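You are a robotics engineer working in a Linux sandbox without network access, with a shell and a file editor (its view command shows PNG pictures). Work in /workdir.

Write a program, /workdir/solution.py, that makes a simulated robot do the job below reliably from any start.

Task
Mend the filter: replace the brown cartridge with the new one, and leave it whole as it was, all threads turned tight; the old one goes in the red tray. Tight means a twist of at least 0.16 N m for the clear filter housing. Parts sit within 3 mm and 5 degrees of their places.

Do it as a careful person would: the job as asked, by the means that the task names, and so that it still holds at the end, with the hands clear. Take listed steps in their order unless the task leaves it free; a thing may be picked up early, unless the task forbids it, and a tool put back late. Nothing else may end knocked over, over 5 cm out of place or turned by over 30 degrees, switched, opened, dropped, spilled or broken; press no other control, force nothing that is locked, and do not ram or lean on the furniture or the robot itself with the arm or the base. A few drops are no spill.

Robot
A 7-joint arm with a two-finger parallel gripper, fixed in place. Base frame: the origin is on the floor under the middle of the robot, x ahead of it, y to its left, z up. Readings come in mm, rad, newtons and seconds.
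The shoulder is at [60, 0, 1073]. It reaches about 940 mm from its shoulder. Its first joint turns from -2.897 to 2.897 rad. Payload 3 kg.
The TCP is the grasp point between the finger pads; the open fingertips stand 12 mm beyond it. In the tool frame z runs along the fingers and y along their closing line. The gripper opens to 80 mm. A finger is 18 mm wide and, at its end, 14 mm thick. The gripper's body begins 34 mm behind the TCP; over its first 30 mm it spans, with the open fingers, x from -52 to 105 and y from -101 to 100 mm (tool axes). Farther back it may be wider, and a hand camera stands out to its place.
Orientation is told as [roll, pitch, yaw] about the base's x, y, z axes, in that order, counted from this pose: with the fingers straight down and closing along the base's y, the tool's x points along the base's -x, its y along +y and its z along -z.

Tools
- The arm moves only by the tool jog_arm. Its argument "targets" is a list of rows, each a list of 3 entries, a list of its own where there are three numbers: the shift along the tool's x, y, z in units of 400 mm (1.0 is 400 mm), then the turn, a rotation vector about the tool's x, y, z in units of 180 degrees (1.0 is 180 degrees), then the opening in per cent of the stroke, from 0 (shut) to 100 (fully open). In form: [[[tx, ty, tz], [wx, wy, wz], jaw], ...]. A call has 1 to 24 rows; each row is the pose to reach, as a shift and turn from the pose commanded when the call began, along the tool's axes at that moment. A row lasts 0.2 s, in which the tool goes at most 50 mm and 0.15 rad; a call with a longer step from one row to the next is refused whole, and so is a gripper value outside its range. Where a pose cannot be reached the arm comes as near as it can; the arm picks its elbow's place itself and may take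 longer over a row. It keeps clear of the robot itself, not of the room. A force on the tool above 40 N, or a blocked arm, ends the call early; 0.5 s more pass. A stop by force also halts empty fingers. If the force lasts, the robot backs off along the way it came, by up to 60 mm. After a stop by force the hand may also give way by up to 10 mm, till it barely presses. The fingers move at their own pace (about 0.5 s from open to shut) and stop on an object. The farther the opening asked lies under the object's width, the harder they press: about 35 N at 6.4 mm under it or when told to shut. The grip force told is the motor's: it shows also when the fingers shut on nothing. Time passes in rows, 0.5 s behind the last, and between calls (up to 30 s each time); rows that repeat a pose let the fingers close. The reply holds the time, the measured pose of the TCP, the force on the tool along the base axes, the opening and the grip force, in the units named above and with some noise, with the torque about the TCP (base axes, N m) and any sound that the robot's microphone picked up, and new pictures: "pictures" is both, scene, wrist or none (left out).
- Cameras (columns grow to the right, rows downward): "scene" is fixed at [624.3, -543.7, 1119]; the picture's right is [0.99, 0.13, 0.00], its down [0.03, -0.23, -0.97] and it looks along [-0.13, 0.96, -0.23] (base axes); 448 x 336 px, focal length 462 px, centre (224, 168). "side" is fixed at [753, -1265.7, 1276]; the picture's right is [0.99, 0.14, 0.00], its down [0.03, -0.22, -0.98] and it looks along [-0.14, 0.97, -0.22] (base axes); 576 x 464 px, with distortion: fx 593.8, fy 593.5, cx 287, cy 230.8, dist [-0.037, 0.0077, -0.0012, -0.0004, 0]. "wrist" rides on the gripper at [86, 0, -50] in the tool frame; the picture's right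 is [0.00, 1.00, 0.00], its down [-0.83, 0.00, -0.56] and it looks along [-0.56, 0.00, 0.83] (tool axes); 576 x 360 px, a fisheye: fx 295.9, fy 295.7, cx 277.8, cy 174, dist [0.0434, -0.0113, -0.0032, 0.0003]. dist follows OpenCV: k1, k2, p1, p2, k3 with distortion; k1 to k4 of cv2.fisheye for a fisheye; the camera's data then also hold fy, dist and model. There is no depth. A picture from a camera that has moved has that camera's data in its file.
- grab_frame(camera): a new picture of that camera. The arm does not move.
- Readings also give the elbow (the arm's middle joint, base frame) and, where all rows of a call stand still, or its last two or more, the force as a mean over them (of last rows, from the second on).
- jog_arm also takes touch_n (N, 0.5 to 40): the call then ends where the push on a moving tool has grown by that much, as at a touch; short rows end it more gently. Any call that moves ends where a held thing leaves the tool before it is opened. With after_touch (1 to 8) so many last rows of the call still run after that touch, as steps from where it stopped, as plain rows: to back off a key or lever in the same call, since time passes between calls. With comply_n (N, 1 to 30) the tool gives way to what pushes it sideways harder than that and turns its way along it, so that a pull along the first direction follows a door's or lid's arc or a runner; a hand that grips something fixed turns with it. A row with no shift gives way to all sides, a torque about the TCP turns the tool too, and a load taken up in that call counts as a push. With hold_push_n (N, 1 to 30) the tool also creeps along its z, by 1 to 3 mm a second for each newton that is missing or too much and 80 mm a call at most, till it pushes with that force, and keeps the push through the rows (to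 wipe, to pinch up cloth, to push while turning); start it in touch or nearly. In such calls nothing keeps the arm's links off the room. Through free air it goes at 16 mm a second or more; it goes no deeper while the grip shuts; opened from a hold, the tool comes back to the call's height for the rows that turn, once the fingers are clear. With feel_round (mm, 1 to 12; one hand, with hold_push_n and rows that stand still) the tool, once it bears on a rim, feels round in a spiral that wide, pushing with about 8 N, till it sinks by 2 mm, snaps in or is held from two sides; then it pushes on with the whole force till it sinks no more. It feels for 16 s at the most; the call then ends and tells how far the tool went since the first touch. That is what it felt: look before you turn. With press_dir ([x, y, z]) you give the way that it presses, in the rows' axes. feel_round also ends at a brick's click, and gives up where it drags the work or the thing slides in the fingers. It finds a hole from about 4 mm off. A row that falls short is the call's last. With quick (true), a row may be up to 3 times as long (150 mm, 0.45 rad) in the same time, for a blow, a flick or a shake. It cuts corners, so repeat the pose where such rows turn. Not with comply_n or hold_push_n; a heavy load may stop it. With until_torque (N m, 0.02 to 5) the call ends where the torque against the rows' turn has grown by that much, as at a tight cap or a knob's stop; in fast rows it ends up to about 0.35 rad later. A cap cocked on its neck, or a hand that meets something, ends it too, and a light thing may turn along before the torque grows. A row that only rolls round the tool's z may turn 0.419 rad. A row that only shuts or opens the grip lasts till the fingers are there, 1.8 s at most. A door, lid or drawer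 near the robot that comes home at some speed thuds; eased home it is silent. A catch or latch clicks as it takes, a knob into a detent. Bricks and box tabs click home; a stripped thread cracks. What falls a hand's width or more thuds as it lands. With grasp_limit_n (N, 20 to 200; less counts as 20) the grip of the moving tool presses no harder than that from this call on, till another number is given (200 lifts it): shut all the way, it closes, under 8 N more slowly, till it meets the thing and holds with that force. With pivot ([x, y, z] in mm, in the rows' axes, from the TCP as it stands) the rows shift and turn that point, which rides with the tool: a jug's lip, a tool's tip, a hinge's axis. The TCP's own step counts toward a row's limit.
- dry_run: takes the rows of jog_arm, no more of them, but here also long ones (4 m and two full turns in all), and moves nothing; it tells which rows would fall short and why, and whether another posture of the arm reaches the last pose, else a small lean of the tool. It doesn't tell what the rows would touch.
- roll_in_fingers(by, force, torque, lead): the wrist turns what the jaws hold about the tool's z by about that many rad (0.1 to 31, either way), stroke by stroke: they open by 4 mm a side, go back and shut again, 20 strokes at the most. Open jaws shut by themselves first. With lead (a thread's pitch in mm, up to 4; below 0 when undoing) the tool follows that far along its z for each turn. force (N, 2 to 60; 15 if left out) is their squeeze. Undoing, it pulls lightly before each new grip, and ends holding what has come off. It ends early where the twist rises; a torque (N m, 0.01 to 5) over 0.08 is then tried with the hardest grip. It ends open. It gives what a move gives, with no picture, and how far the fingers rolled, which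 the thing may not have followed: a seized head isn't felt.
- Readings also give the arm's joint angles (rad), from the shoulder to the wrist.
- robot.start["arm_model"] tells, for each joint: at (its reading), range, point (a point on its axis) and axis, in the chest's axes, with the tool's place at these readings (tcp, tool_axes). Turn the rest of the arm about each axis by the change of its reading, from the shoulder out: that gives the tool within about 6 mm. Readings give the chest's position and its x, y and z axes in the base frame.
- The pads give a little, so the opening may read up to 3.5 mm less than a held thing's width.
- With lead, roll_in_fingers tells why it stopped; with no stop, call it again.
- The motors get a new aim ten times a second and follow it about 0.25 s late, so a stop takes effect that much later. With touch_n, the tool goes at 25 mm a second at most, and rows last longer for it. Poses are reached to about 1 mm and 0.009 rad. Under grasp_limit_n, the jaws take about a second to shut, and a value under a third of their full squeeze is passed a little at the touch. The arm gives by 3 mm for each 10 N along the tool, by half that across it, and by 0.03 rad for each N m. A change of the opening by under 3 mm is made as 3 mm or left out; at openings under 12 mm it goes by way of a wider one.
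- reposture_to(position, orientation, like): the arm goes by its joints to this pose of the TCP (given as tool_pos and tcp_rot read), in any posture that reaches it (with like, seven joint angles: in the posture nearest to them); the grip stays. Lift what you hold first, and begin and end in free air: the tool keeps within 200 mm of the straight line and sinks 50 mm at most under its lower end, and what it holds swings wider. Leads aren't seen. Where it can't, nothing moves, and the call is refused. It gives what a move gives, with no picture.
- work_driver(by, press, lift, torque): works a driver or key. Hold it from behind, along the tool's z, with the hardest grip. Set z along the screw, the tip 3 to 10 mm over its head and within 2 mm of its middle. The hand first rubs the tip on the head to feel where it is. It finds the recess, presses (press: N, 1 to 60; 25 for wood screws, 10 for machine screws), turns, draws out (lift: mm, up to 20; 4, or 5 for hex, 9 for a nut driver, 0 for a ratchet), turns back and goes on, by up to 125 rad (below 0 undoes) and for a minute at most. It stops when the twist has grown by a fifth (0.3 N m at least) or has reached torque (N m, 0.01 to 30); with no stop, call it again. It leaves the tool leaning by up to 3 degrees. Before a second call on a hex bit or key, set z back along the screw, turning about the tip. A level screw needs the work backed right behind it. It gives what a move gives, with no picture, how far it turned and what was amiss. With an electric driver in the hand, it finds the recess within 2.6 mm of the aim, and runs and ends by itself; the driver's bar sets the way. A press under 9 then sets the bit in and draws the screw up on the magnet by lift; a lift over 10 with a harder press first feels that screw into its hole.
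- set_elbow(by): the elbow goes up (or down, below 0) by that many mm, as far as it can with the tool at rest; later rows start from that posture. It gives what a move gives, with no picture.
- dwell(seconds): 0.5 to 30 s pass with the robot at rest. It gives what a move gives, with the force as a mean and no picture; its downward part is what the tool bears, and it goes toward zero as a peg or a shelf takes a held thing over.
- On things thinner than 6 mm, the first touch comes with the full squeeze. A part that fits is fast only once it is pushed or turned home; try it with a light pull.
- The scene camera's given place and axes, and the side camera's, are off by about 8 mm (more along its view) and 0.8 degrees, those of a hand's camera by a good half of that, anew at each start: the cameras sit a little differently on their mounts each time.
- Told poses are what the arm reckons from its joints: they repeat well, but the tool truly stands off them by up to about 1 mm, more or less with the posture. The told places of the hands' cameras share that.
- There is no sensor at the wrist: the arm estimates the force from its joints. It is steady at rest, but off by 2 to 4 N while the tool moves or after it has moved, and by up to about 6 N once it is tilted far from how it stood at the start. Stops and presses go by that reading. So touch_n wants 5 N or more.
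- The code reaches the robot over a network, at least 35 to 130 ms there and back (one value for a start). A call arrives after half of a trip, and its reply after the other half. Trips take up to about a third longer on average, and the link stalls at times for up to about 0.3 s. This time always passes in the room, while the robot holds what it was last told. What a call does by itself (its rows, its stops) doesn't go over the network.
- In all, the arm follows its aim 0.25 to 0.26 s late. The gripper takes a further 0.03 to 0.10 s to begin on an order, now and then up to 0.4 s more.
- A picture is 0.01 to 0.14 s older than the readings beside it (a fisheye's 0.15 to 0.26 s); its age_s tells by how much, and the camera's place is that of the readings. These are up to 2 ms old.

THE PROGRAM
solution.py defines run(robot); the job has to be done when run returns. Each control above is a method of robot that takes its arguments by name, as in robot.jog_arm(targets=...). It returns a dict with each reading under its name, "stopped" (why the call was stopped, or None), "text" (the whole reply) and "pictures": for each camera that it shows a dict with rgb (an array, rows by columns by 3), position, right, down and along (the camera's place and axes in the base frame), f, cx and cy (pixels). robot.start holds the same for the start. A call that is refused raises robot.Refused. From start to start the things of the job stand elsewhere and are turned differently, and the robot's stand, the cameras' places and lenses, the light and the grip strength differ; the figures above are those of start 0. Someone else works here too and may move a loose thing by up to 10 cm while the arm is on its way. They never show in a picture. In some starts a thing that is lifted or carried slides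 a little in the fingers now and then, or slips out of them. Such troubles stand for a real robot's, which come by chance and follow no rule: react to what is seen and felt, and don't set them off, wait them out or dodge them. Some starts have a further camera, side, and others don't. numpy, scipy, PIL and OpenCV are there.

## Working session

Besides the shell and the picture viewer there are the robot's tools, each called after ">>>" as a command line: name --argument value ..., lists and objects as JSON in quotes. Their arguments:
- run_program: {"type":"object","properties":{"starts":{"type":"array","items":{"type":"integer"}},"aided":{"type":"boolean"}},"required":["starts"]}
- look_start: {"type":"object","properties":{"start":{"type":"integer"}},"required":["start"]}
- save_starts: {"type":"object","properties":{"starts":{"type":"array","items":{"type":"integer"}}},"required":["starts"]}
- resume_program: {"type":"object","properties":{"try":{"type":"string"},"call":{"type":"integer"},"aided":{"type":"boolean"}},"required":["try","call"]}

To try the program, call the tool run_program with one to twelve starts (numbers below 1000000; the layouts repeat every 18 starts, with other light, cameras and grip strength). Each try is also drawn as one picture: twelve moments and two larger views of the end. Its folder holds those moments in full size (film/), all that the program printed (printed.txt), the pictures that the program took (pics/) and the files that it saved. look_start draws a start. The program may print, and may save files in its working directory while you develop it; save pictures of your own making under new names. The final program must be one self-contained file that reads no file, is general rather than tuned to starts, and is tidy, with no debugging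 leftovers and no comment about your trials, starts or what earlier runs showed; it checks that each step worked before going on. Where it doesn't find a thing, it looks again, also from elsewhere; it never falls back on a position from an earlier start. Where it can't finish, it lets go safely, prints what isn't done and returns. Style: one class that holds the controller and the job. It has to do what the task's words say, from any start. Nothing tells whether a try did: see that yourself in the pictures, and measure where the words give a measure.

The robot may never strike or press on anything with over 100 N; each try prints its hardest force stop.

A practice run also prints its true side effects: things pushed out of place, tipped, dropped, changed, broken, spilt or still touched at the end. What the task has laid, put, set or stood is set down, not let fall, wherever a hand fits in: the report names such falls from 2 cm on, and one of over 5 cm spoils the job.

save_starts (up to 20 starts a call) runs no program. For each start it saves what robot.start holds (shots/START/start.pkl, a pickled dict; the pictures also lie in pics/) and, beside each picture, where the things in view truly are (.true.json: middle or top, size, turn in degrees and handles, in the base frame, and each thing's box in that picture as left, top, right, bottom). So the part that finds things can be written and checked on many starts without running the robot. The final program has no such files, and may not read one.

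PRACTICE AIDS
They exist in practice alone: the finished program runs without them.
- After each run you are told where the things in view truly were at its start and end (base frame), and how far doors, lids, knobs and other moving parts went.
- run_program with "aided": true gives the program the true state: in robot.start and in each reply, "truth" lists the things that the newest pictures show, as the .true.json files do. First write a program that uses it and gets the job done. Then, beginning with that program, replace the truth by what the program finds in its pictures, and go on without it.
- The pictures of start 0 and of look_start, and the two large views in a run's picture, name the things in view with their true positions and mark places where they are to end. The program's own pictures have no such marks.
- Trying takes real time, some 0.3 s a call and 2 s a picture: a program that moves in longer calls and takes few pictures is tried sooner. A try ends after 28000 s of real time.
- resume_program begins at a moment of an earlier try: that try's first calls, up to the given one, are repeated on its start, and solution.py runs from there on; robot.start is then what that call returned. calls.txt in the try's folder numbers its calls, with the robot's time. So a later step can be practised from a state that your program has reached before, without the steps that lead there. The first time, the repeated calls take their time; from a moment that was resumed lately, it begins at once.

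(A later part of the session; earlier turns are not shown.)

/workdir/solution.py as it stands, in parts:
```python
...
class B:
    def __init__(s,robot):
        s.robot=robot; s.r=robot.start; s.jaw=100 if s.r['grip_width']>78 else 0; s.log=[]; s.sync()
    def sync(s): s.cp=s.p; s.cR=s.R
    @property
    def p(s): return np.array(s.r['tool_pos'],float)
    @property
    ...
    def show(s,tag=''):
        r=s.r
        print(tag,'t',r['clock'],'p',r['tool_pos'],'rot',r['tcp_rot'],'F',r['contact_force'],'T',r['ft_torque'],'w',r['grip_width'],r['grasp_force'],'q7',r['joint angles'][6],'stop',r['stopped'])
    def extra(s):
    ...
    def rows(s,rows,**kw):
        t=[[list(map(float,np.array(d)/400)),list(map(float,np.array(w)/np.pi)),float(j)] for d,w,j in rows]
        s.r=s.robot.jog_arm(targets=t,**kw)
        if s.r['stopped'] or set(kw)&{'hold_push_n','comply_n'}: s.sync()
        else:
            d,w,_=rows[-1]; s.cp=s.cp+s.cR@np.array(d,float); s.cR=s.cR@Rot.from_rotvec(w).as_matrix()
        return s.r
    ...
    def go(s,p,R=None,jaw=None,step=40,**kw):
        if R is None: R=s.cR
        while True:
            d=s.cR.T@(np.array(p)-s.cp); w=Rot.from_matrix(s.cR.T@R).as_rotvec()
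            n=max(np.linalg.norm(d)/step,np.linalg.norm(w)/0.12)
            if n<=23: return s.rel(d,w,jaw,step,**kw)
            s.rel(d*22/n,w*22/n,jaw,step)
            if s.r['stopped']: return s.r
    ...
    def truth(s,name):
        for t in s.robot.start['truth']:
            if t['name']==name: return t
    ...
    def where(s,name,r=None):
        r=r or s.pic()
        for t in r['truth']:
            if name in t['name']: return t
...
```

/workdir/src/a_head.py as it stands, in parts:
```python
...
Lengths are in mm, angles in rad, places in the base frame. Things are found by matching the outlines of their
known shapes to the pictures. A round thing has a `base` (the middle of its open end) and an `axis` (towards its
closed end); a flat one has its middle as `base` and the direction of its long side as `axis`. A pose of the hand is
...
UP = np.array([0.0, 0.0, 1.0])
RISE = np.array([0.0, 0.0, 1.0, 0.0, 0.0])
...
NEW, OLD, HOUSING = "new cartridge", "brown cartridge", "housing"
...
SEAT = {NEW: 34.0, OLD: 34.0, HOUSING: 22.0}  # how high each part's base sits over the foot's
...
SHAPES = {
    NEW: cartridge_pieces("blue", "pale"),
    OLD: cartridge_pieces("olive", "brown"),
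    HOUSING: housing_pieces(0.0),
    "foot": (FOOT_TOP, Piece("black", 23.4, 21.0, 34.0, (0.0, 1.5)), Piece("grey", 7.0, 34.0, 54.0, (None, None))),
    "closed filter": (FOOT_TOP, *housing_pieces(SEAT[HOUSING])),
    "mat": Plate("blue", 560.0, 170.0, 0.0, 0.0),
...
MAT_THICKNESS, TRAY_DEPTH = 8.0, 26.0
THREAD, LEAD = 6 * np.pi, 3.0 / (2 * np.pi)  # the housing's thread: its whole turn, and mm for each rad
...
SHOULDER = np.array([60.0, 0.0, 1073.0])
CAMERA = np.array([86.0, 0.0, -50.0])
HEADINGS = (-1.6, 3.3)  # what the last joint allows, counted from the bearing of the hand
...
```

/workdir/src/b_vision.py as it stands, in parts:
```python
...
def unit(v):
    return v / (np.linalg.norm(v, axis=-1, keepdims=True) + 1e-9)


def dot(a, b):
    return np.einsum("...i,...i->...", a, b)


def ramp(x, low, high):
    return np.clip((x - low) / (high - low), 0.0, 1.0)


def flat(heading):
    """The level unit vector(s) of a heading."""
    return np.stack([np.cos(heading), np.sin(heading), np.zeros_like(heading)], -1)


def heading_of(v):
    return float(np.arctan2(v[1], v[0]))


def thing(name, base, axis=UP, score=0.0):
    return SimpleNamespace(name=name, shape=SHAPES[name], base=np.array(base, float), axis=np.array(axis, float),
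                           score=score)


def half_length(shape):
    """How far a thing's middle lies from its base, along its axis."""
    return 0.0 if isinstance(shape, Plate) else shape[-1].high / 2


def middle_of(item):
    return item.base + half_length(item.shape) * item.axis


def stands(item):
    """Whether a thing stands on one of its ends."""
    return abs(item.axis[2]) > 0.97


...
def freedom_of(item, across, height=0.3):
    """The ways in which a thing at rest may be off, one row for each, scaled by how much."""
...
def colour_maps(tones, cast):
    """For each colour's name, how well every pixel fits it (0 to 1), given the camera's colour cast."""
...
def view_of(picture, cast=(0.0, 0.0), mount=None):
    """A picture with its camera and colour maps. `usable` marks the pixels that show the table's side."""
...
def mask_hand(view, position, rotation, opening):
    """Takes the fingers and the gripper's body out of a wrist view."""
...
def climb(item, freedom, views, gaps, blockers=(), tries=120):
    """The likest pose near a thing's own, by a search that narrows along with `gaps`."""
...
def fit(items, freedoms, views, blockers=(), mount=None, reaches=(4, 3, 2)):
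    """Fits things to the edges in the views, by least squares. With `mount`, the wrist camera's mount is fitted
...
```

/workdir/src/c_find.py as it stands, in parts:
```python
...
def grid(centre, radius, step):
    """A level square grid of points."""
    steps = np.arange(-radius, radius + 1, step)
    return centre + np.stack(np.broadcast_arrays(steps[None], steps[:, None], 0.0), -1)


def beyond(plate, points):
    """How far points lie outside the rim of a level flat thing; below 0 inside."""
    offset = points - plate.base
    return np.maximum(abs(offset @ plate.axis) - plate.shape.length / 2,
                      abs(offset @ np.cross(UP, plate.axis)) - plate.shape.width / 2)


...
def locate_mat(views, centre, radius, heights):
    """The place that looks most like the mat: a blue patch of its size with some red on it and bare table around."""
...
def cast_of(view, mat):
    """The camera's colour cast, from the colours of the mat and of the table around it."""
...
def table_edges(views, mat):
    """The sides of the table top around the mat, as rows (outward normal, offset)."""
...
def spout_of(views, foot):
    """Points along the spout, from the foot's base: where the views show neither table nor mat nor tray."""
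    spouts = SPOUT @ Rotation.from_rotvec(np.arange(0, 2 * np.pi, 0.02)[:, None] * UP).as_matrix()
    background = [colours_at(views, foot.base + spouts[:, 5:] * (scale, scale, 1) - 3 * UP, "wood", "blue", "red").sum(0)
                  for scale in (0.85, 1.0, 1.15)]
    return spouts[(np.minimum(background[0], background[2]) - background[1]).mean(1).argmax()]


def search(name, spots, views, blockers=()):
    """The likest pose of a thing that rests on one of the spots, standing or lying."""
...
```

```bash
cd /workdir && cat > src/d_plan.py <<'E'


# ---------------------------------------------------------------- the hand among the things

def rotation_of(poses):
    """The tool's axes, as columns."""
    ahead, tilt = flat(poses[..., 3]), poses[..., 4:]
    y, z = np.cross(UP, ahead), np.sin(tilt) * ahead - np.cos(tilt) * UP
    return np.stack([np.cross(y, z), y, z], -1)


def poses_of(positions, headings, tilts):
    headings, tilts = np.broadcast_arrays(headings, tilts)
    return np.concatenate([np.broadcast_to(positions, (*tilts.shape, 3)), headings[..., None], tilts[..., None]], -1)


def wrapped(angle):
    return (angle + np.pi) % (2 * np.pi) - np.pi


def bearing(points):
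    return np.arctan2(points[..., 1] - SHOULDER[1], points[..., 0] - SHOULDER[0])


def wrist_of(poses):
    """Where the arm's wrist has to be."""
    along, towards = rotation_of(poses)[..., 2], SHOULDER - poses[..., :3]
    return poses[..., :3] - 207 * along + 88 * unit(towards - dot(towards, along)[..., None] * along)


def strain(poses):
    """How awkward poses are for the arm; infinite where it can't take them."""
    wrist = wrist_of(poses)
    stretch, twist = np.linalg.norm(wrist - SHOULDER, axis=-1), poses[..., 3] - bearing(wrist)
    inward = np.maximum(-poses[..., 4] * np.cos(twist), 0)
    possible = (stretch < 703) & (twist > HEADINGS[0]) & (twist < HEADINGS[1]) & (abs(poses[..., 4]) < 1.05)
    return np.where(possible, 1.5 * ramp(stretch, 680, 703) + abs(poses[..., 4]) + 2 * inward + 0.05 * abs(twist), np.inf)


def path(start, goal, step):
    """Poses from just after `start` up to `goal`, no farther apart than one row may go."""
    change = goal - start
    count = int(max(np.linalg.norm(change[:3]) / step, np.linalg.norm(change[3:]) / 0.13)) + 1
    return np.linspace(start, goal, count + 1)[1:]


def in_tool(item, position, rotation):
    return thing(item.name, (item.base - position) @ rotation, item.axis @ rotation, item.score)


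def in_room(held, position, rotation):
    return thing(held.name, position + rotation @ held.base, rotation @ held.axis, held.score)


def headings_for(item):
    """The headings at which the fingers close across a round thing."""
    if stands(item):
        return bearing(item.base) + np.arange(HEADINGS[0] + 0.1, HEADINGS[1], 0.25)
    return heading_of(item.axis) + np.pi * np.arange(-2, 3)


def grip_on(item, headings, tilts):
    """Poses that take a round thing as near to its middle as the gripper's body allows."""
    poses, half, radius = poses_of(item.base, headings, tilts), half_length(item.shape), item.shape[0].radius
    along = rotation_of(poses)[..., 2]
    slant = along @ item.axis
    depth = np.minimum((30 - radius * np.sqrt(np.maximum(1 - slant ** 2, 0))) / (abs(slant) + 1e-6), half)
    depth = np.where(abs(slant) > 0.6, np.minimum(depth, GRIP_DEPTH[item.name]), depth)
    poses[..., :3] = middle_of(item) - (np.sign(slant) * (half - depth))[..., None] * item.axis
    if not stands(item):
        poses[..., 2] += 3
    return poses


def placings(held, goal, headings):
    """Poses that bring a held thing to the base and axis of `goal`."""
    tilts = wrapped(np.arctan2(goal.axis[2], flat(headings) @ goal.axis) - np.arctan2(-held.axis[2], -held.axis[0]))
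    poses = poses_of(goal.base, headings, tilts)
    poses[..., :3] -= rotation_of(poses) @ held.base
    return poses


def surface_of(item):
    """Points on a thing, close enough together that the hand can't pass between them."""
    if isinstance(item.shape, Plate):
        plate = item.shape
        across = np.cos(plate.lean) * np.cross(UP, item.axis) + np.sin(plate.lean) * UP
        steps = np.linspace(-0.5, 0.5, 13)
        return np.array([item.base + a * plate.length * item.axis + b * plate.width * across
                         for a in steps for b in steps if plate.lean or max(abs(a), abs(b)) == 0.5])
    side = unit(np.cross(item.axis, [0.1, 0.2, 1.0]))
    rings = []
    for piece in item.shape:
        angles = np.linspace(0, 2 * np.pi, int(piece.radius / 2.5) + 2, endpoint=False)[:, None]
        ring = piece.radius * (np.cos(angles) * side + np.sin(angles) * np.cross(item.axis, side))
        for height in np.linspace(piece.high, piece.low, int((piece.high - piece.low) / 22 + 1.7)):
            rings.append(item.base + height * item.axis + ring)
    return np.concatenate(rings)


def hand_boxes(opening):
    """Boxes (low corner, high corner) that hold the half of the hand with y above 0, in the tool's axes."""
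    pad = opening / 2
    return np.array([[[-9, pad, -11], [9, pad + 16, 12]], [[-10, pad, -34], [10, pad + 36, -11]],
                     [[-52, 0, -75], [105, 101, -34]], [[-60, 0, -260], [70, 101, -75]]])


def distance_to(item, points):
    """How far points lie from a round thing."""
    offset = points - middle_of(item)
    height = offset @ item.axis
    radius = np.sqrt(np.maximum(dot(offset, offset) - height ** 2, 0))
    return np.hypot(np.maximum(radius - item.shape[0].radius, 0), np.maximum(abs(height) - half_length(item.shape), 0))
E
cat >> src/a_head.py <<'E'
GRIP_DEPTH = {NEW: 20.0, OLD: 20.0, HOUSING: 13.0}  # from the end at which a thing is taken to the TCP
OPENING = {NEW: 64.0, OLD: 64.0, HOUSING: 80.0}
STROKE = 4.0  # how far the wrist turns the housing in one grip
TIGHT = 0.45  # N m: more than the seal takes, less than turns the foot on the mat
SEEN = 0.5  # the least likeness that counts as seeing a thing
E
cat > src/e_robot.py <<'E'


# ---------------------------------------------------------------- the robot and its job

class Setback(Exception):
    """A step did not work out. The job goes on from whatever a new look shows."""


class FilterMender:
    def __init__(self, robot):
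        self.robot, self.reading = robot, robot.start
        self.aim = self.measured()  # the best guess at the commanded position and rotation
        self.opening = 80.0
        self.cast, self.mount = (0.0, 0.0), np.zeros(6)
        self.things, self.edges, self.spout = {}, None, None
        self.held = None  # in the tool's axes
        self.engaged = THREAD  # how far the housing is screwed on
        self.calibrated = self.binned = self.tight = False

    # ------------------------------------------------------------ moving

    def measured(self):
        rotation = Rotation.from_euler("xyz", self.reading["tcp_rot"]).as_matrix() @ np.diag([-1.0, 1.0, -1.0])
        return np.array(self.reading["tool_pos"], float), rotation

    def pose(self):
        position, rotation = self.aim
        rough = bearing(position) - self.reading["joint angles"][6]
        heading = rough + wrapped(heading_of(rotation[:, 1]) - np.pi / 2 - rough)
        return np.array([*position, heading, np.arctan2(rotation[:, 2] @ flat(heading), -rotation[2, 2])])

    def jog(self, shifts, turns, **options):
        """Runs rows given in mm and rad along the tool's axes. Returns whether the robot stopped them."""
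        rows = [[(shift / 400).tolist(), (turn / np.pi).tolist(), self.opening / 0.8] for shift, turn in zip(shifts, turns)]
        self.reading = self.robot.jog_arm(targets=rows, **options)
        stopped = self.reading["stopped"]
        (position, rotation), (aimed_position, aimed_rotation) = self.measured(), self.aim
        lag = aimed_position + aimed_rotation @ shifts[-1] - position
        twist = (Rotation.from_matrix(rotation.T @ aimed_rotation) * Rotation.from_rotvec(turns[-1])).as_rotvec()
        self.aim = position, rotation
        if self.held and self.reading["grip_width"] < 2 * self.held.shape[0].radius - 10:
            name, self.held = self.held.name, None
            raise Setback(f"the {name} slipped out of the fingers")
        if stopped and not options:
            raise Setback(stopped)
        if stopped or "hold_push_n" in options:
            return True
        if np.linalg.norm(lag) > 12 or np.linalg.norm(twist) > 0.1:
            raise Setback("the arm fell short of a pose")
        self.aim = (position + 0.6 * np.clip(lag, -1, 1),
                    rotation @ Rotation.from_rotvec(0.6 * np.clip(twist, -0.008, 0.008)).as_matrix())
        return False

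    def move(self, *goals, step=45.0, **options):
        """Goes straight from goal to goal. Returns whether a touch ended it."""
        poses, start = [], self.pose()
        for goal in goals:
            if abs(goal - start).max() > 1e-6:
                poses += [*path(start, goal, step), goal]
            start = goal
        for first in range(0, len(poses), 22):
            rows, (position, rotation) = np.array(poses[first:first + 22]), self.aim
            turns = Rotation.from_matrix(rotation.T @ rotation_of(rows)).as_rotvec()
            if self.jog((rows[:, :3] - position) @ rotation, turns, **options):
                return True
        return False

    def set_opening(self, opening):
        self.opening = opening
        self.jog(np.zeros((3, 3)), np.zeros((3, 3)))

    def travel(self, goal):
        """Goes up, across and down to a pose; with a load, no higher than the things on the way call for."""
        start = self.pose()
        height = min(start[2], goal[2]) if self.held else self.level() + 195
        while True:
            ends = [pose + max(height - pose[2], 0) * RISE for pose in (start, goal)]
            way = np.vstack([ends[0], path(*ends, 15)])
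            if height > self.level() + 420 or self.clearance(way, self.opening, self.held).min() > 11:
                return self.move(*ends, goal)
            height += 5

    def turn(self, angle, step, **options):
        """Rolls the hand along the housing's thread, tightening above 0. Returns how far it got."""
        before = self.pose()[3]
        count = int(abs(angle) / step) + 1
        angles = np.append(np.linspace(0, angle, count + 1)[1:], angle)[:, None]
        self.jog(LEAD * angles * UP, angles * UP, **options)
        turned = before - self.pose()[3]
        self.engaged += turned
        return turned

    # ------------------------------------------------------------ the room

    def level(self):
        return self.things["mat"].base[2]

    def ground(self, points, tray=True):
        """The height of what a thing would rest on."""
        heights = self.level() - MAT_THICKNESS * (beyond(self.things["mat"], points) > 0)
        if tray and "tray" in self.things:
            heights = np.where(beyond(self.things["tray"], points) < 0, self.things["tray"].base[2] - TRAY_DEPTH, heights)
        return heights

    def margin(self, points):
        """How far points lie inside the table's edge."""
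        return -(points[..., :2] @ self.edges[:, :2].T + self.edges[:, 2]).max(-1)

    def spots(self, centre, radius, step, tray=True):
        points = grid(centre, radius, step).reshape(-1, 3)
        points[:, 2] = self.ground(points, tray)
        return points[self.margin(points) > 0]

    def others(self, name):
        """The things that stand about, besides the one named and the one held."""
        skipped = (name, "mat", self.held and self.held.name)
        return [item for item in self.things.values() if item.name not in skipped]

    def obstacles(self, name=None):
        points = [surface_of(item) for item in self.others(name)]
        if self.spout is not None:
            points.append(self.things["foot"].base + self.spout + 3 * UP)
        return np.concatenate(points) if points else np.array([SHOULDER])

    def clearance(self, poses, opening, held=None, target=None):
        """For each pose, how far the hand and what it holds stay from the ground and from all things but `target`."""
        rotations = rotation_of(poses)
        local = (self.obstacles(target) - poses[:, None, :3]) @ rotations
        gaps = []
        if held:
            ends = poses[:, :3] + (rotations @ (held.base + np.array([[0], [2]]) * half_length(held.shape) * held.axis).T
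                                   ).transpose(2, 0, 1)
            rim = held.shape[0].radius * np.sqrt(np.maximum(1 - (rotations[:, 2] @ held.axis) ** 2, 0))
            gaps += [distance_to(held, local).min(1), ends[..., 2].min(0) - rim - self.level()]
        local[..., 1] = abs(local[..., 1])
        for low, high in hand_boxes(opening):
            gaps.append(np.linalg.norm(np.maximum(np.maximum(low - local, local - high), 0), axis=-1).min(1))
            corners = np.array([[x, y, high[2]] for x in (low[0], high[0]) for y in (-high[1], high[1])])
            corners = poses[:, None, :3] + corners @ rotations.transpose(0, 2, 1)
            gaps.append(2 * (corners[..., 2] - self.ground(corners)).min(1))
        return np.min(gaps, 0)

    def cost(self, poses, name):
        """How ill poses serve to take or leave the thing named; infinite where they won't do."""
        costs = np.maximum(strain(poses), strain(poses + 80 * RISE))
        possible = np.isfinite(costs)
        if possible.any():
            gaps = self.clearance(poses[possible], OPENING[name], target=name)
            costs[possible] += np.where(gaps > 3, 2 * ramp(gaps, 28, 3), np.inf)
        return costs

    def seat(self, name):
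        """A part as it sits on the foot."""
        undone = (THREAD - np.clip(self.engaged, 0, THREAD)) * LEAD if name == HOUSING else 0.0
        return thing(name, self.things["foot"].base + (SEAT[name] + undone) * UP)

    def seated(self, name):
        if name not in self.things or self.held and self.held.name == name:
            return False
        item, seat = self.things[name], self.seat(name)
        return item.axis[2] > 0.99 and np.linalg.norm(item.base - seat.base) < 6

    # ------------------------------------------------------------ looking

    def view(self, picture):
        view = view_of(picture, self.cast, self.mount)
        mask_hand(view, *self.measured(), self.reading["grip_width"])
        return view

    def look(self):
        self.jog(np.zeros((1, 3)), np.zeros((1, 3)))
        return self.view(self.robot.grab_frame(camera="wrist")["pictures"]["wrist"])

    def look_at(self, target, distance, heading, lean=0.35):
        """A view of a point from `distance`, leaning from straight down towards `heading`."""
        twist = np.clip(wrapped(heading - bearing(target) - 0.85) + 0.85, HEADINGS[0] + 0.1, HEADINGS[1] - 0.1)
        pose = poses_of(target, bearing(target) + twist, lean - 0.42)
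        pose[:3] -= distance * (np.sin(lean) * flat(pose[3]) - np.cos(lean) * UP) + rotation_of(pose) @ CAMERA
        while self.clearance(pose[None], self.opening)[0] < 30:
            pose[2] += 15
        while np.linalg.norm(wrist_of(pose) - SHOULDER) > 685:
            pose[:3] -= 15 * flat(bearing(pose))
        pose[3] = bearing(pose) + np.clip(pose[3] - bearing(pose), HEADINGS[0] + 0.1, HEADINGS[1] - 0.1)
        self.travel(pose)
        return self.look()

    def survey(self, centre, swing=0.5):
        """Three views of the table from high up."""
        across = np.cross(UP, self.things["mat"].axis)
        ahead = across * np.sign(across @ (centre - SHOULDER))
        return [self.look_at(centre + side * 75 * np.cross(UP, ahead) - 30 * ahead, 480, heading_of(ahead) - side * swing)
                for side in (-1, 0, 1)]

    def blockers(self, name):
        """What may hide the thing named."""
        items = self.others(name) + ([in_room(self.held, *self.measured())] if self.held else [])
        return [item for item in items if not isinstance(item.shape, Plate)]

    def find(self, name, views, radius=0):
        """Looks for a thing where it was, else within `radius` of there. Notes its pose if it is seen."""
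        blockers, known = self.blockers(name), self.things.get(name)
        guesses = [known] if known else []
        if name in SEAT and radius:
            guesses.append(self.seat(name))
        found = [climb(item, freedom_of(item, 2.5), views, (5, 4, 3), blockers) for item in guesses]
        if radius and max([0] + [item.score for item in found]) < SEEN + 0.15:
            centre = middle_of(known or self.things["mat"])
            step = 10 if name in (*SEAT, "foot") else SHAPES[name].width / 13
            found.append(search(name, self.spots(centre, radius, step, name in SEAT), views, blockers))
        best = max(found, key=lambda item: item.score)
        if best.score > SEEN:
            (self.things[name],), _ = fit([best], [freedom_of(best, 2.0, 0.02)], views, blockers)
        return best.score > SEEN

    def find_held(self, view):
        """Measures how the held thing lies in the fingers."""
        position, rotation = self.measured()
        item, (x, y, z) = in_room(self.held, position, rotation), rotation.T
        freedom = np.array([[*(2.5 * x), 0, 0, 0], [*(0.5 * y), 0, 0, 0], [*(4 * z), 0, 0, 0],
                            0.06 * np.append(np.cross(y, middle_of(item) - position), np.cross(y, item.axis)),
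                            0.006 * np.append(np.cross(x, middle_of(item) - position), np.cross(x, item.axis))])
        best = climb(item, freedom, [view], (5, 4, 3, 2.5, 2))
        if best.score < SEEN:
            best = climb(item, 3 * freedom, [view], (9, 7, 6, 5, 4, 3, 2.5, 2), tries=400)
        if best.score > SEEN - 0.2:
            (item,), _ = fit([best], [freedom], [view])
            self.held = in_tool(item, position, rotation)

    def covered(self, name):
        return name in (NEW, OLD) and self.seated(name) and self.seated(HOUSING)

    def review(self):
        """Looks over the whole table and finds every thing anew."""
        views = self.survey(self.things["mat"].base)
        self.find("foot", views)
        for name in ("tray", HOUSING, NEW, OLD):
            if not self.covered(name) and not self.find(name, views, 520):
                self.things.pop(name, None)

    def get_bearings(self):
        """Finds the mat and the things, and measures the table's height and the wrist camera's mount."""
        views = [self.view(picture) if name == "wrist" else view_of(picture)
                 for name, picture in self.robot.start["pictures"].items()]
        self.things = {"mat": locate_mat(views, SHOULDER, 1100, np.arange(500, 1000, 25))}
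        views = self.survey(self.things["mat"].base)
        mat = locate_mat(views, self.things["mat"].base, 600, self.level() + np.arange(-140, 141, 14))
        self.cast = cast_of(views[1], mat)
        for view in views:
            view.colours = colour_maps(view.tones, self.cast)
        self.things["mat"] = mat = climb(mat, freedom_of(mat, 12, 10), views, (16, 12, 8, 6, 5))
        self.edges = table_edges(views, mat)
        self.find("leaflet", views, 620)
        closed = search("closed filter", self.spots(mat.base, 400, 10), views)
        if closed.score < SEEN:
            raise Setback("the filter is not to be seen")
        self.note_filter(closed)

        above = poses_of(closed.base + 225 * UP, bearing(closed.base), 0.0)
        close = []
        for twist in (-1.4, 2.8, 0.7):
            self.travel(above + (0, 0, 0, twist, 0))
            close.append(self.look())
        closed = climb(closed, freedom_of(closed, 4, 5), close, (10, 8, 6))
        (closed,), self.mount = fit([closed], [freedom_of(closed, 8, 10)], close + views, mount=self.mount,
                                    reaches=(14, 12, 10, 8, 6, 4))
        closed.base[2] = self.feel_top(closed) - closed.shape[-1].high
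        mat.base[2] = closed.base[2]
        (closed, mat), self.mount = fit([closed, mat], [freedom_of(closed, 4, 0.01), freedom_of(mat, 8, 0.01)],
                                        close + views, mount=self.mount, reaches=(10, 8, 6, 4, 3, 2))
        self.things["mat"] = mat
        self.note_filter(closed)
        self.spout = spout_of(close + views, self.things["foot"])
        self.things.pop("leaflet", None)
        for name in ("leaflet", "tray", NEW):
            self.find(name, views, 620)
        self.calibrated = True

    def note_filter(self, closed):
        self.things["foot"] = thing("foot", closed.base)
        self.things.update({name: self.seat(name) for name in (OLD, HOUSING)})

    def feel_top(self, item):
        """The height of a thing's top, by a light touch with the fingertips."""
        above = poses_of(item.base + (item.shape[-1].high + 12 + 25) * UP, self.pose()[3], 0.0)
        self.opening = 20.0
        self.move(above)
        if not self.move(above - 50 * RISE, step=2.5, touch_n=6):
            raise Setback("the housing's top is not where it was seen")
        height = self.measured()[0][2] - 12
        self.move(above)
        self.set_opening(80.0)
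        return height

    # ------------------------------------------------------------ taking and leaving

    def free_places(self, name, axes):
        """Places where a thing may rest with its axis along one of `axes`, well clear of the others and of the
        table's edge. Each carries its drawback as `score`."""
        item, obstacles, places = self.things[name], self.obstacles(name), []
        half, radius = half_length(item.shape), item.shape[0].radius
        for spot in self.spots(self.things["foot"].base, 390, 26):
            for axis in axes:
                upright = axis[2] > 0.5
                place = thing(name, spot if upright else spot + radius * UP - half * axis, axis)
                under = grid(spot, 1, 1) * 0 + spot + (grid(0.0, 1, 1) * (radius + 4 if upright else half + 4))
                room, margin = distance_to(place, obstacles).min(), self.margin(spot)
                if room > 25 and margin > 70 and np.all(self.ground(under) == spot[2]):
                    place.score = (np.linalg.norm(spot - item.base) / 250 + 4 * ramp(room, 120, 25) ** 2
                                   + 2 * ramp(margin, 240, 70))
                    places.append(place)
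        return sorted(places, key=lambda place: place.score)

    def best_placing(self, held, goals, heading):
        """Cost, pose and goal of the best way to leave a held thing at one of the goals."""
        best = np.inf, None, None
        for goal in goals:
            if goal.score < best[0]:
                poses = placings(held, goal, headings_for(goal))
                costs = goal.score + self.cost(poses, held.name) + 0.1 * abs(poses[:, 3] - heading)
                if costs.min() < best[0]:
                    best = costs.min(), poses[costs.argmin()], goal
        return best

    def best_grip(self, name, goals):
        """The best pose to take a thing in, so that it can be left at one of the goals; None if there is none."""
        item = self.things[name]
        tilts = np.array([0, 0.15, 0.3, 0.45, 0.6, 0.7, 0.8])
        grips = grip_on(item, headings_for(item)[:, None], np.append(tilts, -tilts[1:])).reshape(-1, 5)
        costs, best, tried = self.cost(grips, name), (np.inf, None), set()
        for row in np.argsort(costs):
            held = in_tool(item, grips[row, :3], rotation_of(grips[row]))
            way = tuple(held.axis.round(1))
            if costs[row] < best[0] and way not in tried:
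                tried.add(way)
                total = costs[row] + self.best_placing(held, goals, grips[row, 3])[0]
                best = (total, grips[row]) if total < best[0] else best
        return best[1]

    def approach(self, name, heading, tilt):
        """Brings the open fingers around a thing, looking on the way that it is still there."""
        self.opening = OPENING[name]
        item = self.things[name]
        grip = grip_on(item, heading, tilt)
        self.travel(grip + 55 * RISE)
        for _ in range(2):
            if not self.find(name, [self.look()], 150):
                raise Setback(f"the {name} is not where it was")
            if np.linalg.norm(middle_of(self.things[name]) - middle_of(item)) > 10:
                raise Setback(f"the {name} has been moved")
            grip = grip_on(self.things[name], heading, tilt)
            if self.pose()[2] > grip[2] + 10:
                self.move(grip + 40 * RISE)
            if self.move(grip, step=5, touch_n=9) and self.pose()[2] > grip[2] + 5:
                raise Setback(f"the hand met something on its way to the {name}")

    def close_on(self, name):
        self.set_opening(0.0)
        if abs(self.reading["grip_width"] - 2 * SHAPES[name][0].radius + 1) > 5:
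            raise Setback(f"the fingers missed the {name}")
        self.held = in_tool(self.things[name], *self.measured())

    def let_go(self):
        self.things[self.held.name] = in_room(self.held, *self.measured())
        opening, self.held = OPENING[self.held.name], None
        self.set_opening(opening)

    def carry(self, goals):
        """Brings the held thing to the best of the goals, sets it down there and checks how it stands."""
        name = self.held.name
        _, pose, goal = self.best_placing(self.held, goals, self.pose()[3])
        if pose is None:
            raise Setback(f"there is no way to set the {name} down")
        on_foot = np.linalg.norm(goal.base - self.seat(name).base) < 1
        drop = 14.0 if not on_foot else 32.0 if name == NEW else SEAT[NEW] + 103 + 12 - (goal.base[2] - self.level())
        self.travel(pose + drop * RISE)
        view = self.look()
        self.find_held(view)
        if on_foot:
            self.find("foot", [view])
            goal = self.seat(name)
        pose = placings(self.held, goal, pose[3])
        self.move(pose + drop * RISE)
        touched = self.move(pose + 8 * RISE, step=4, touch_n=7) or self.move(pose - 8 * RISE, step=1.5, touch_n=6)
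        height = in_room(self.held, *self.measured()).base[2] - goal.base[2]
        if not touched or height > 5:
            raise Setback(f"the {name} did not come to rest where it should")
        self.let_go()
        self.things[name] = thing(name, goal.base, goal.axis)
        self.move(self.pose() + 55 * RISE, step=25)
        if not self.find(name, [self.look()]):
            raise Setback(f"the {name} did not stay as it was set down")

    def bring(self, name, goals):
        """Takes a thing to one of the goals, if one grip can do that."""
        grip = self.best_grip(name, goals)
        if grip is None:
            return False
        self.approach(name, *grip[3:])
        self.close_on(name)
        self.carry(goals)
        return True

    def stand_up(self, name):
        """Stands a thing on its open end; where one grip can't, lays it down first so that the next can."""
        if self.bring(name, self.free_places(name, [UP])[:25]):
            return
        towards = bearing(self.things[name].base) + np.pi
        places = self.free_places(name, flat(towards + np.array([-0.8, 0.0, 0.8])))[:150]
        for place in places:
            place.score += self.cost(grip_on(place, headings_for(place), -0.7), name).min()
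        if not self.bring(name, sorted(places, key=lambda place: place.score)[:25]):
            raise Setback(f"the {name} lies where the hand can't take it")

    # ------------------------------------------------------------ the thread

    def grip_cap(self, twist):
        """Grips the cap of the housing on the foot, with the wrist at `twist`."""
        self.things[HOUSING] = self.seat(HOUSING)
        grip = grip_on(self.things[HOUSING], bearing(self.things["foot"].base) + twist, 0.0)
        if np.linalg.norm(grip[:3] - self.pose()[:3]) > 6:
            self.approach(HOUSING, *grip[3:])
        else:
            self.set_opening(OPENING[HOUSING])
            angles = np.linspace(0, self.pose()[3] - grip[3], 12)[1:, None]
            self.jog(0 * angles * UP, angles * UP)
        self.move(grip)
        self.close_on(HOUSING)

    def take_housing_off(self):
        places = self.free_places(HOUSING, [UP])[:25]
        while True:
            self.grip_cap(-1.0)
            if self.engaged > -0.5:
                self.turn(-min(STROKE, self.engaged + 1.0), 0.3)
            if self.engaged < -0.5:
                grip = self.pose()
                if not self.move(grip + 8 * RISE, step=1, touch_n=7):
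                    break
                self.move(grip)
                self.engaged = STROKE - 1
            self.let_go()
        self.carry(places)

    def screw_housing_on(self):
        self.engaged = max(self.engaged, 0.0)
        while not self.tight:
            if self.engaged > THREAD + 2 * np.pi:
                raise Setback("the housing does not come tight")
            self.grip_cap(3.0)
            free_run = min(STROKE, THREAD - 0.8 - self.engaged)
            turned = self.turn(free_run, 0.2, until_torque=0.4) if free_run > 0.1 else 0.0
            while turned < STROKE - 0.1 and not self.tight:
                turned += self.turn(0.03, 0.04)
                self.tight = self.reading["ft_torque"][2] > TIGHT
            self.let_go()
        self.move(self.pose() + 55 * RISE, step=25)

    # ------------------------------------------------------------ the job

    def bin_old(self):
        tray = self.things["tray"]
        floor = tray.base - TRAY_DEPTH * UP
        lying = [thing(OLD, floor + 20 * UP - 51.5 * axis, axis, 0.5)
                 for axis in flat(heading_of(tray.axis) + np.pi * np.array([0.25, 0.75, 1.25, 1.75]))]
        if not self.bring(OLD, [thing(OLD, floor), thing(OLD, floor + 103 * UP, -UP), *lying]):
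            raise Setback(f"the {OLD} lies where the hand can't take it")
        self.binned = True

    def fit_part(self, name):
        if self.things[name].axis[2] < 0.97 or not self.bring(name, [self.seat(name)]):
            self.stand_up(name)

    def next_step(self):
        """Does what comes next. Returns False when nothing is left to do."""
        if not self.calibrated:
            self.get_bearings()
        elif self.seated(OLD) and self.things[NEW].axis[2] < 0.97:
            self.stand_up(NEW)
        elif self.seated(HOUSING) and not self.seated(NEW):
            self.take_housing_off()
        elif not self.binned:
            self.bin_old()
        elif not self.seated(NEW):
            self.fit_part(NEW)
        elif not self.seated(HOUSING):
            self.fit_part(HOUSING)
        elif not self.tight:
            self.screw_housing_on()
        else:
            return False
        return True

    def recover(self):
        if self.held:
            self.let_go()
        self.set_opening(80.0)
        if self.calibrated:
            self.review()

    def mend(self):
        for _ in range(30):
            try:
                if not self.next_step():
                    return
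            except Setback as setback:
                print(f"Setback: {setback}.")
                self.recover()


def run(robot):
    FilterMender(robot).mend()
E
cat > dev/hook.py <<'E'


# ======== dev logging
import pickle, time, traceback
np.set_printoptions(precision=2, suppress=True, linewidth=200)
LOG = []
LINES = []
def P(*a):
    LINES.append(' '.join(str(x) for x in a))
class Spy:
    def __init__(s, robot):
        s.r = robot; s.start = robot.start; s.Refused = robot.Refused; s.n = 0; s.last = robot.start; s.truth = {}
    def __getattr__(s, k):
        f = getattr(s.r, k)
        def g(**kw):
            r = f(**kw); s.n += 1
            for t in r.get('truth', []): s.truth[t['name']] = t
            if k == 'grab_frame':
                LOG.append(dict(pictures=r['pictures'], truth=r.get('truth', []), n=s.n, arm={q: s.last[q] for q in ('tool_pos', 'tcp_rot', 'grip_width')}, cast=s.m.cast, mount=s.m.mount.copy(), held=s.m.held, things=dict(s.m.things)))
                P('  #%d pic %d' % (s.n, len(LOG) - 1))
            elif k == 'dry_run':
                P('  #%d dry' % s.n, {q: v for q, v in r.items() if q != 'truth'})
            else:
                s.last = r
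                o = {q: v for q, v in kw.items() if q != 'targets'}
                P('  #%d t%.1f n%d' % (s.n, r['clock'], len(kw.get('targets', []))), o or '', r['tool_pos'], r['tcp_rot'], 'F', r['contact_force'], 'Tz', r['ft_torque'][2], 'w', r['grip_width'], 'q7 %.2f' % r['joint angles'][6], (r['stopped'] or '')[:60], r.get('heard') or '')
            return r
        return g
def desc(i):
    return '%s %s %s %.2f' % (i.name, middle_of(i), i.axis, i.score) if i else 'None'
class Dev(FilterMender):
    def tru(s, name):
        for k, t in s.robot.truth.items():
            if name.split()[0] in k and 'centre' in t: return 'true %s tilt %s yaw %s' % (t['centre'], t.get('tilt'), t.get('yaw'))
        return ''
    def find(s, name, views, *a):
        ok = super().find(name, views, *a)
        P('   find', ok, desc(s.things.get(name)), s.tru(name)); return ok
    def find_held(s, view):
        b = s.held; super().find_held(view)
        P('   held', b.base, b.axis, '->', s.held.base, s.held.axis, '%.2f' % s.held.score, middle_of(in_room(s.held, *s.measured())), s.tru(b.name))
    def feel_top(s, item):
        h = super().feel_top(item); P('   top', h, 'seen', item.base[2] + 161); return h
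def _trace(k):
    def g(s, *a, **kw):
        P('>', k, *[x for x in a if isinstance(x, (str, float))]); t = time.process_time()
        r = getattr(FilterMender, k)(s, *a, **kw)
        if k == 'get_bearings': P('   mount', s.mount[:3], np.degrees(s.mount[3:]), 'foot', s.things['foot'].base, s.tru('housing'))
        return r
    setattr(Dev, k, g)
for _k in ('get_bearings', 'stand_up', 'take_housing_off', 'bin_old', 'fit_part', 'screw_housing_on', 'recover', 'approach', 'carry'):
    _trace(_k)
_print = print
def print(*a):
    P('!!', *a); _print(*a)
def run(robot):
    spy = Spy(robot); m = Dev(spy); spy.m = m
    try:
        m.mend()
    except Exception:
        P(traceback.format_exc()); _print(traceback.format_exc()[-700:])
    open('trace.txt', 'w').write('\n'.join(LINES) + '\n')
    pickle.dump(LOG, open('log.pkl', 'wb'))
    _print('END t=%.0f calls=%d pics=%d cpu=%.0f tight=%s' % (spy.last['clock'], spy.n, len(LOG), time.process_time(), m.tight))
E
cat > dev/build.sh <<'E'
#!/bin/sh
cd /workdir
cat src/a_head.py src/b_vision.py src/c_find.py src/d_plan.py src/e_robot.py > solution.py
[ "$1" = final ] || cat dev/hook.py >> solution.py
python3 -c "import ast;ast.parse(open('/workdir/solution.py').read())"
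E
chmod +x dev/build.sh && dev/build.sh && wc solution.py
```

```text
 1192  7038 59004 solution.py
```

>>> run_program --starts '[1,6]' --aided true

```text
start 1: the program crashed; ended at 719 s after 455 calls; force stops 0; side effects: none; picture: runs/018_start1/film.png
truly, at the start (base frame, mm): new cartridge middle [586.0, 578.0, 789.0], turned -11.0 degrees; clear filter housing middle [682.0, 435.0, 830.0], turned -45.0 degrees; brown cartridge middle [682.0, 435.0, 823.0], turned -45.0 degrees; red tray top [827.0, 297.0, 742.0], turned -45.0 degrees; filter foot middle [695.0, 429.0, 771.0], turned -45.0 degrees; blue filter mat middle [686.0, 438.0, 734.0], turned -45.0 degrees
truly, at the end (base frame, mm): new cartridge middle [682.0, 434.0, 823.0], turned -9.0 degrees; clear filter housing middle [435.0, 646.0, 799.0], turned 5.0 degrees; brown cartridge middle [827.0, 295.0, 793.0], turned -58.0 degrees; red tray top [827.0, 297.0, 742.0], turned -45.0 degrees; filter foot middle [694.0, 428.0, 771.0], turned -45.0 degrees; blue filter mat middle [686.0, 438.0, 734.0], turned -45.0 degrees
Setback: the housing did not stay as it was set down.
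Setback: the housing has been moved.
Setback: the housing has been moved.
Setback: the housing has been moved.
Setback: the housing has been moved.
Setback: the housing has been moved.
Setback: the housing has been moved.
Setback: the housing has been moved.
Setback: the housing has been moved.
Setback: the housing has been moved.
Setback: the housing is not where it was.
Setback: the housing has been moved.
Setback: the housing has been moved.
Setback: the housing has been moved.
Setback: the housing is not where it was.
Setback: the housing has been moved.
Setback: the housing has been moved.
Setback: the housing has been moved.
Setback: the housing is not where it was.
Setback: the housing has been moved.
Setback: the housing has been moved.
Setback: the housing has been moved.
Setback: the housing has been moved.
Setback: the housing has been moved.
Setback: the housing has been moved.
Setback: the housing has been moved.
Setback: the housing has been moved.
Traceback (most recent call last):
  File "solution.py", line 1191, in run
    pickle.dump(LOG, open('log.pkl', 'wb'))
    ~~~~~~~~~~~^^^^^^^^^^^^^^^^^^^^^^^^^^^^
_pickle.PicklingError: Can't pickle <class '<run_path>.Plate'>: import of module '<run_path>' failed

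start 6: the program crashed; ended at 192 s after 127 calls; force stops 0; side effects: none; picture: runs/018_start6/film.png
truly, at the start (base frame, mm): new cartridge middle [240.0, 521.0, 750.0], turned -45.0 degrees; clear filter housing middle [470.0, 506.0, 830.0], turned -45.0 degrees; brown cartridge middle [470.0, 506.0, 823.0], turned -45.0 degrees; red tray top [615.0, 368.0, 742.0], turned -45.0 degrees
truly, at the end (base frame, mm): new cartridge middle [340.0, 688.0, 789.0], turned -115.0 degrees; clear filter housing middle [184.0, 687.0, 799.0], turned 7.0 degrees; brown cartridge middle [615.0, 366.0, 793.0], turned -48.0 degrees; red tray top [615.0, 367.0, 742.0], turned -45.0 degrees; filter foot middle [482.0, 499.0, 771.0], turned -45.0 degrees; blue filter mat middle [474.0, 509.0, 734.0], turned -45.0 degrees
Setback: the housing did not stay as it was set down.
Setback: the brown cartridge did not stay as it was set down.
e "solution.py", line 1120, in mend
    if not self.next_step():
           ~~~~~~~~~~~~~~^^
  File "solution.py", line 1099, in next_step
    self.bin_old()
    ~~~~~~~~~~~~^^
  File "solution.py", line 1175, in g
    r = getattr(FilterMender, k)(s, *a, **kw)
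  File "solution.py", line 1082, in bin_old
    if not self.bring(OLD, [thing(OLD, floor), thing(OLD, floor + 103 * UP, -UP), *lying]):
           ~~~~~~~~~~^^^^^^^^^^^^^^^^^^^^^^^^^^^^^^^^^^^^^^^^^^^^^^^^^^^^^^^^^^^^^^^^^^^^^
  File "solution.py", line 1012, in bring
    grip = self.best_grip(name, goals)
  File "solution.py", line 943, in best_grip
    item = self.things[name]
           ~~~~~~~~~~~^^^^^^
KeyError: 'brown cartridge'

Traceback (most recent call last):
  File "solution.py", line 1191, in run
    pickle.dump(LOG, open('log.pkl', 'wb'))
    ~~~~~~~~~~~^^^^^^^^^^^^^^^^^^^^^^^^^^^^
_pickle.PicklingError: Can't pickle <class '<run_path>.Plate'>: import of module '<run_path>' failed
```

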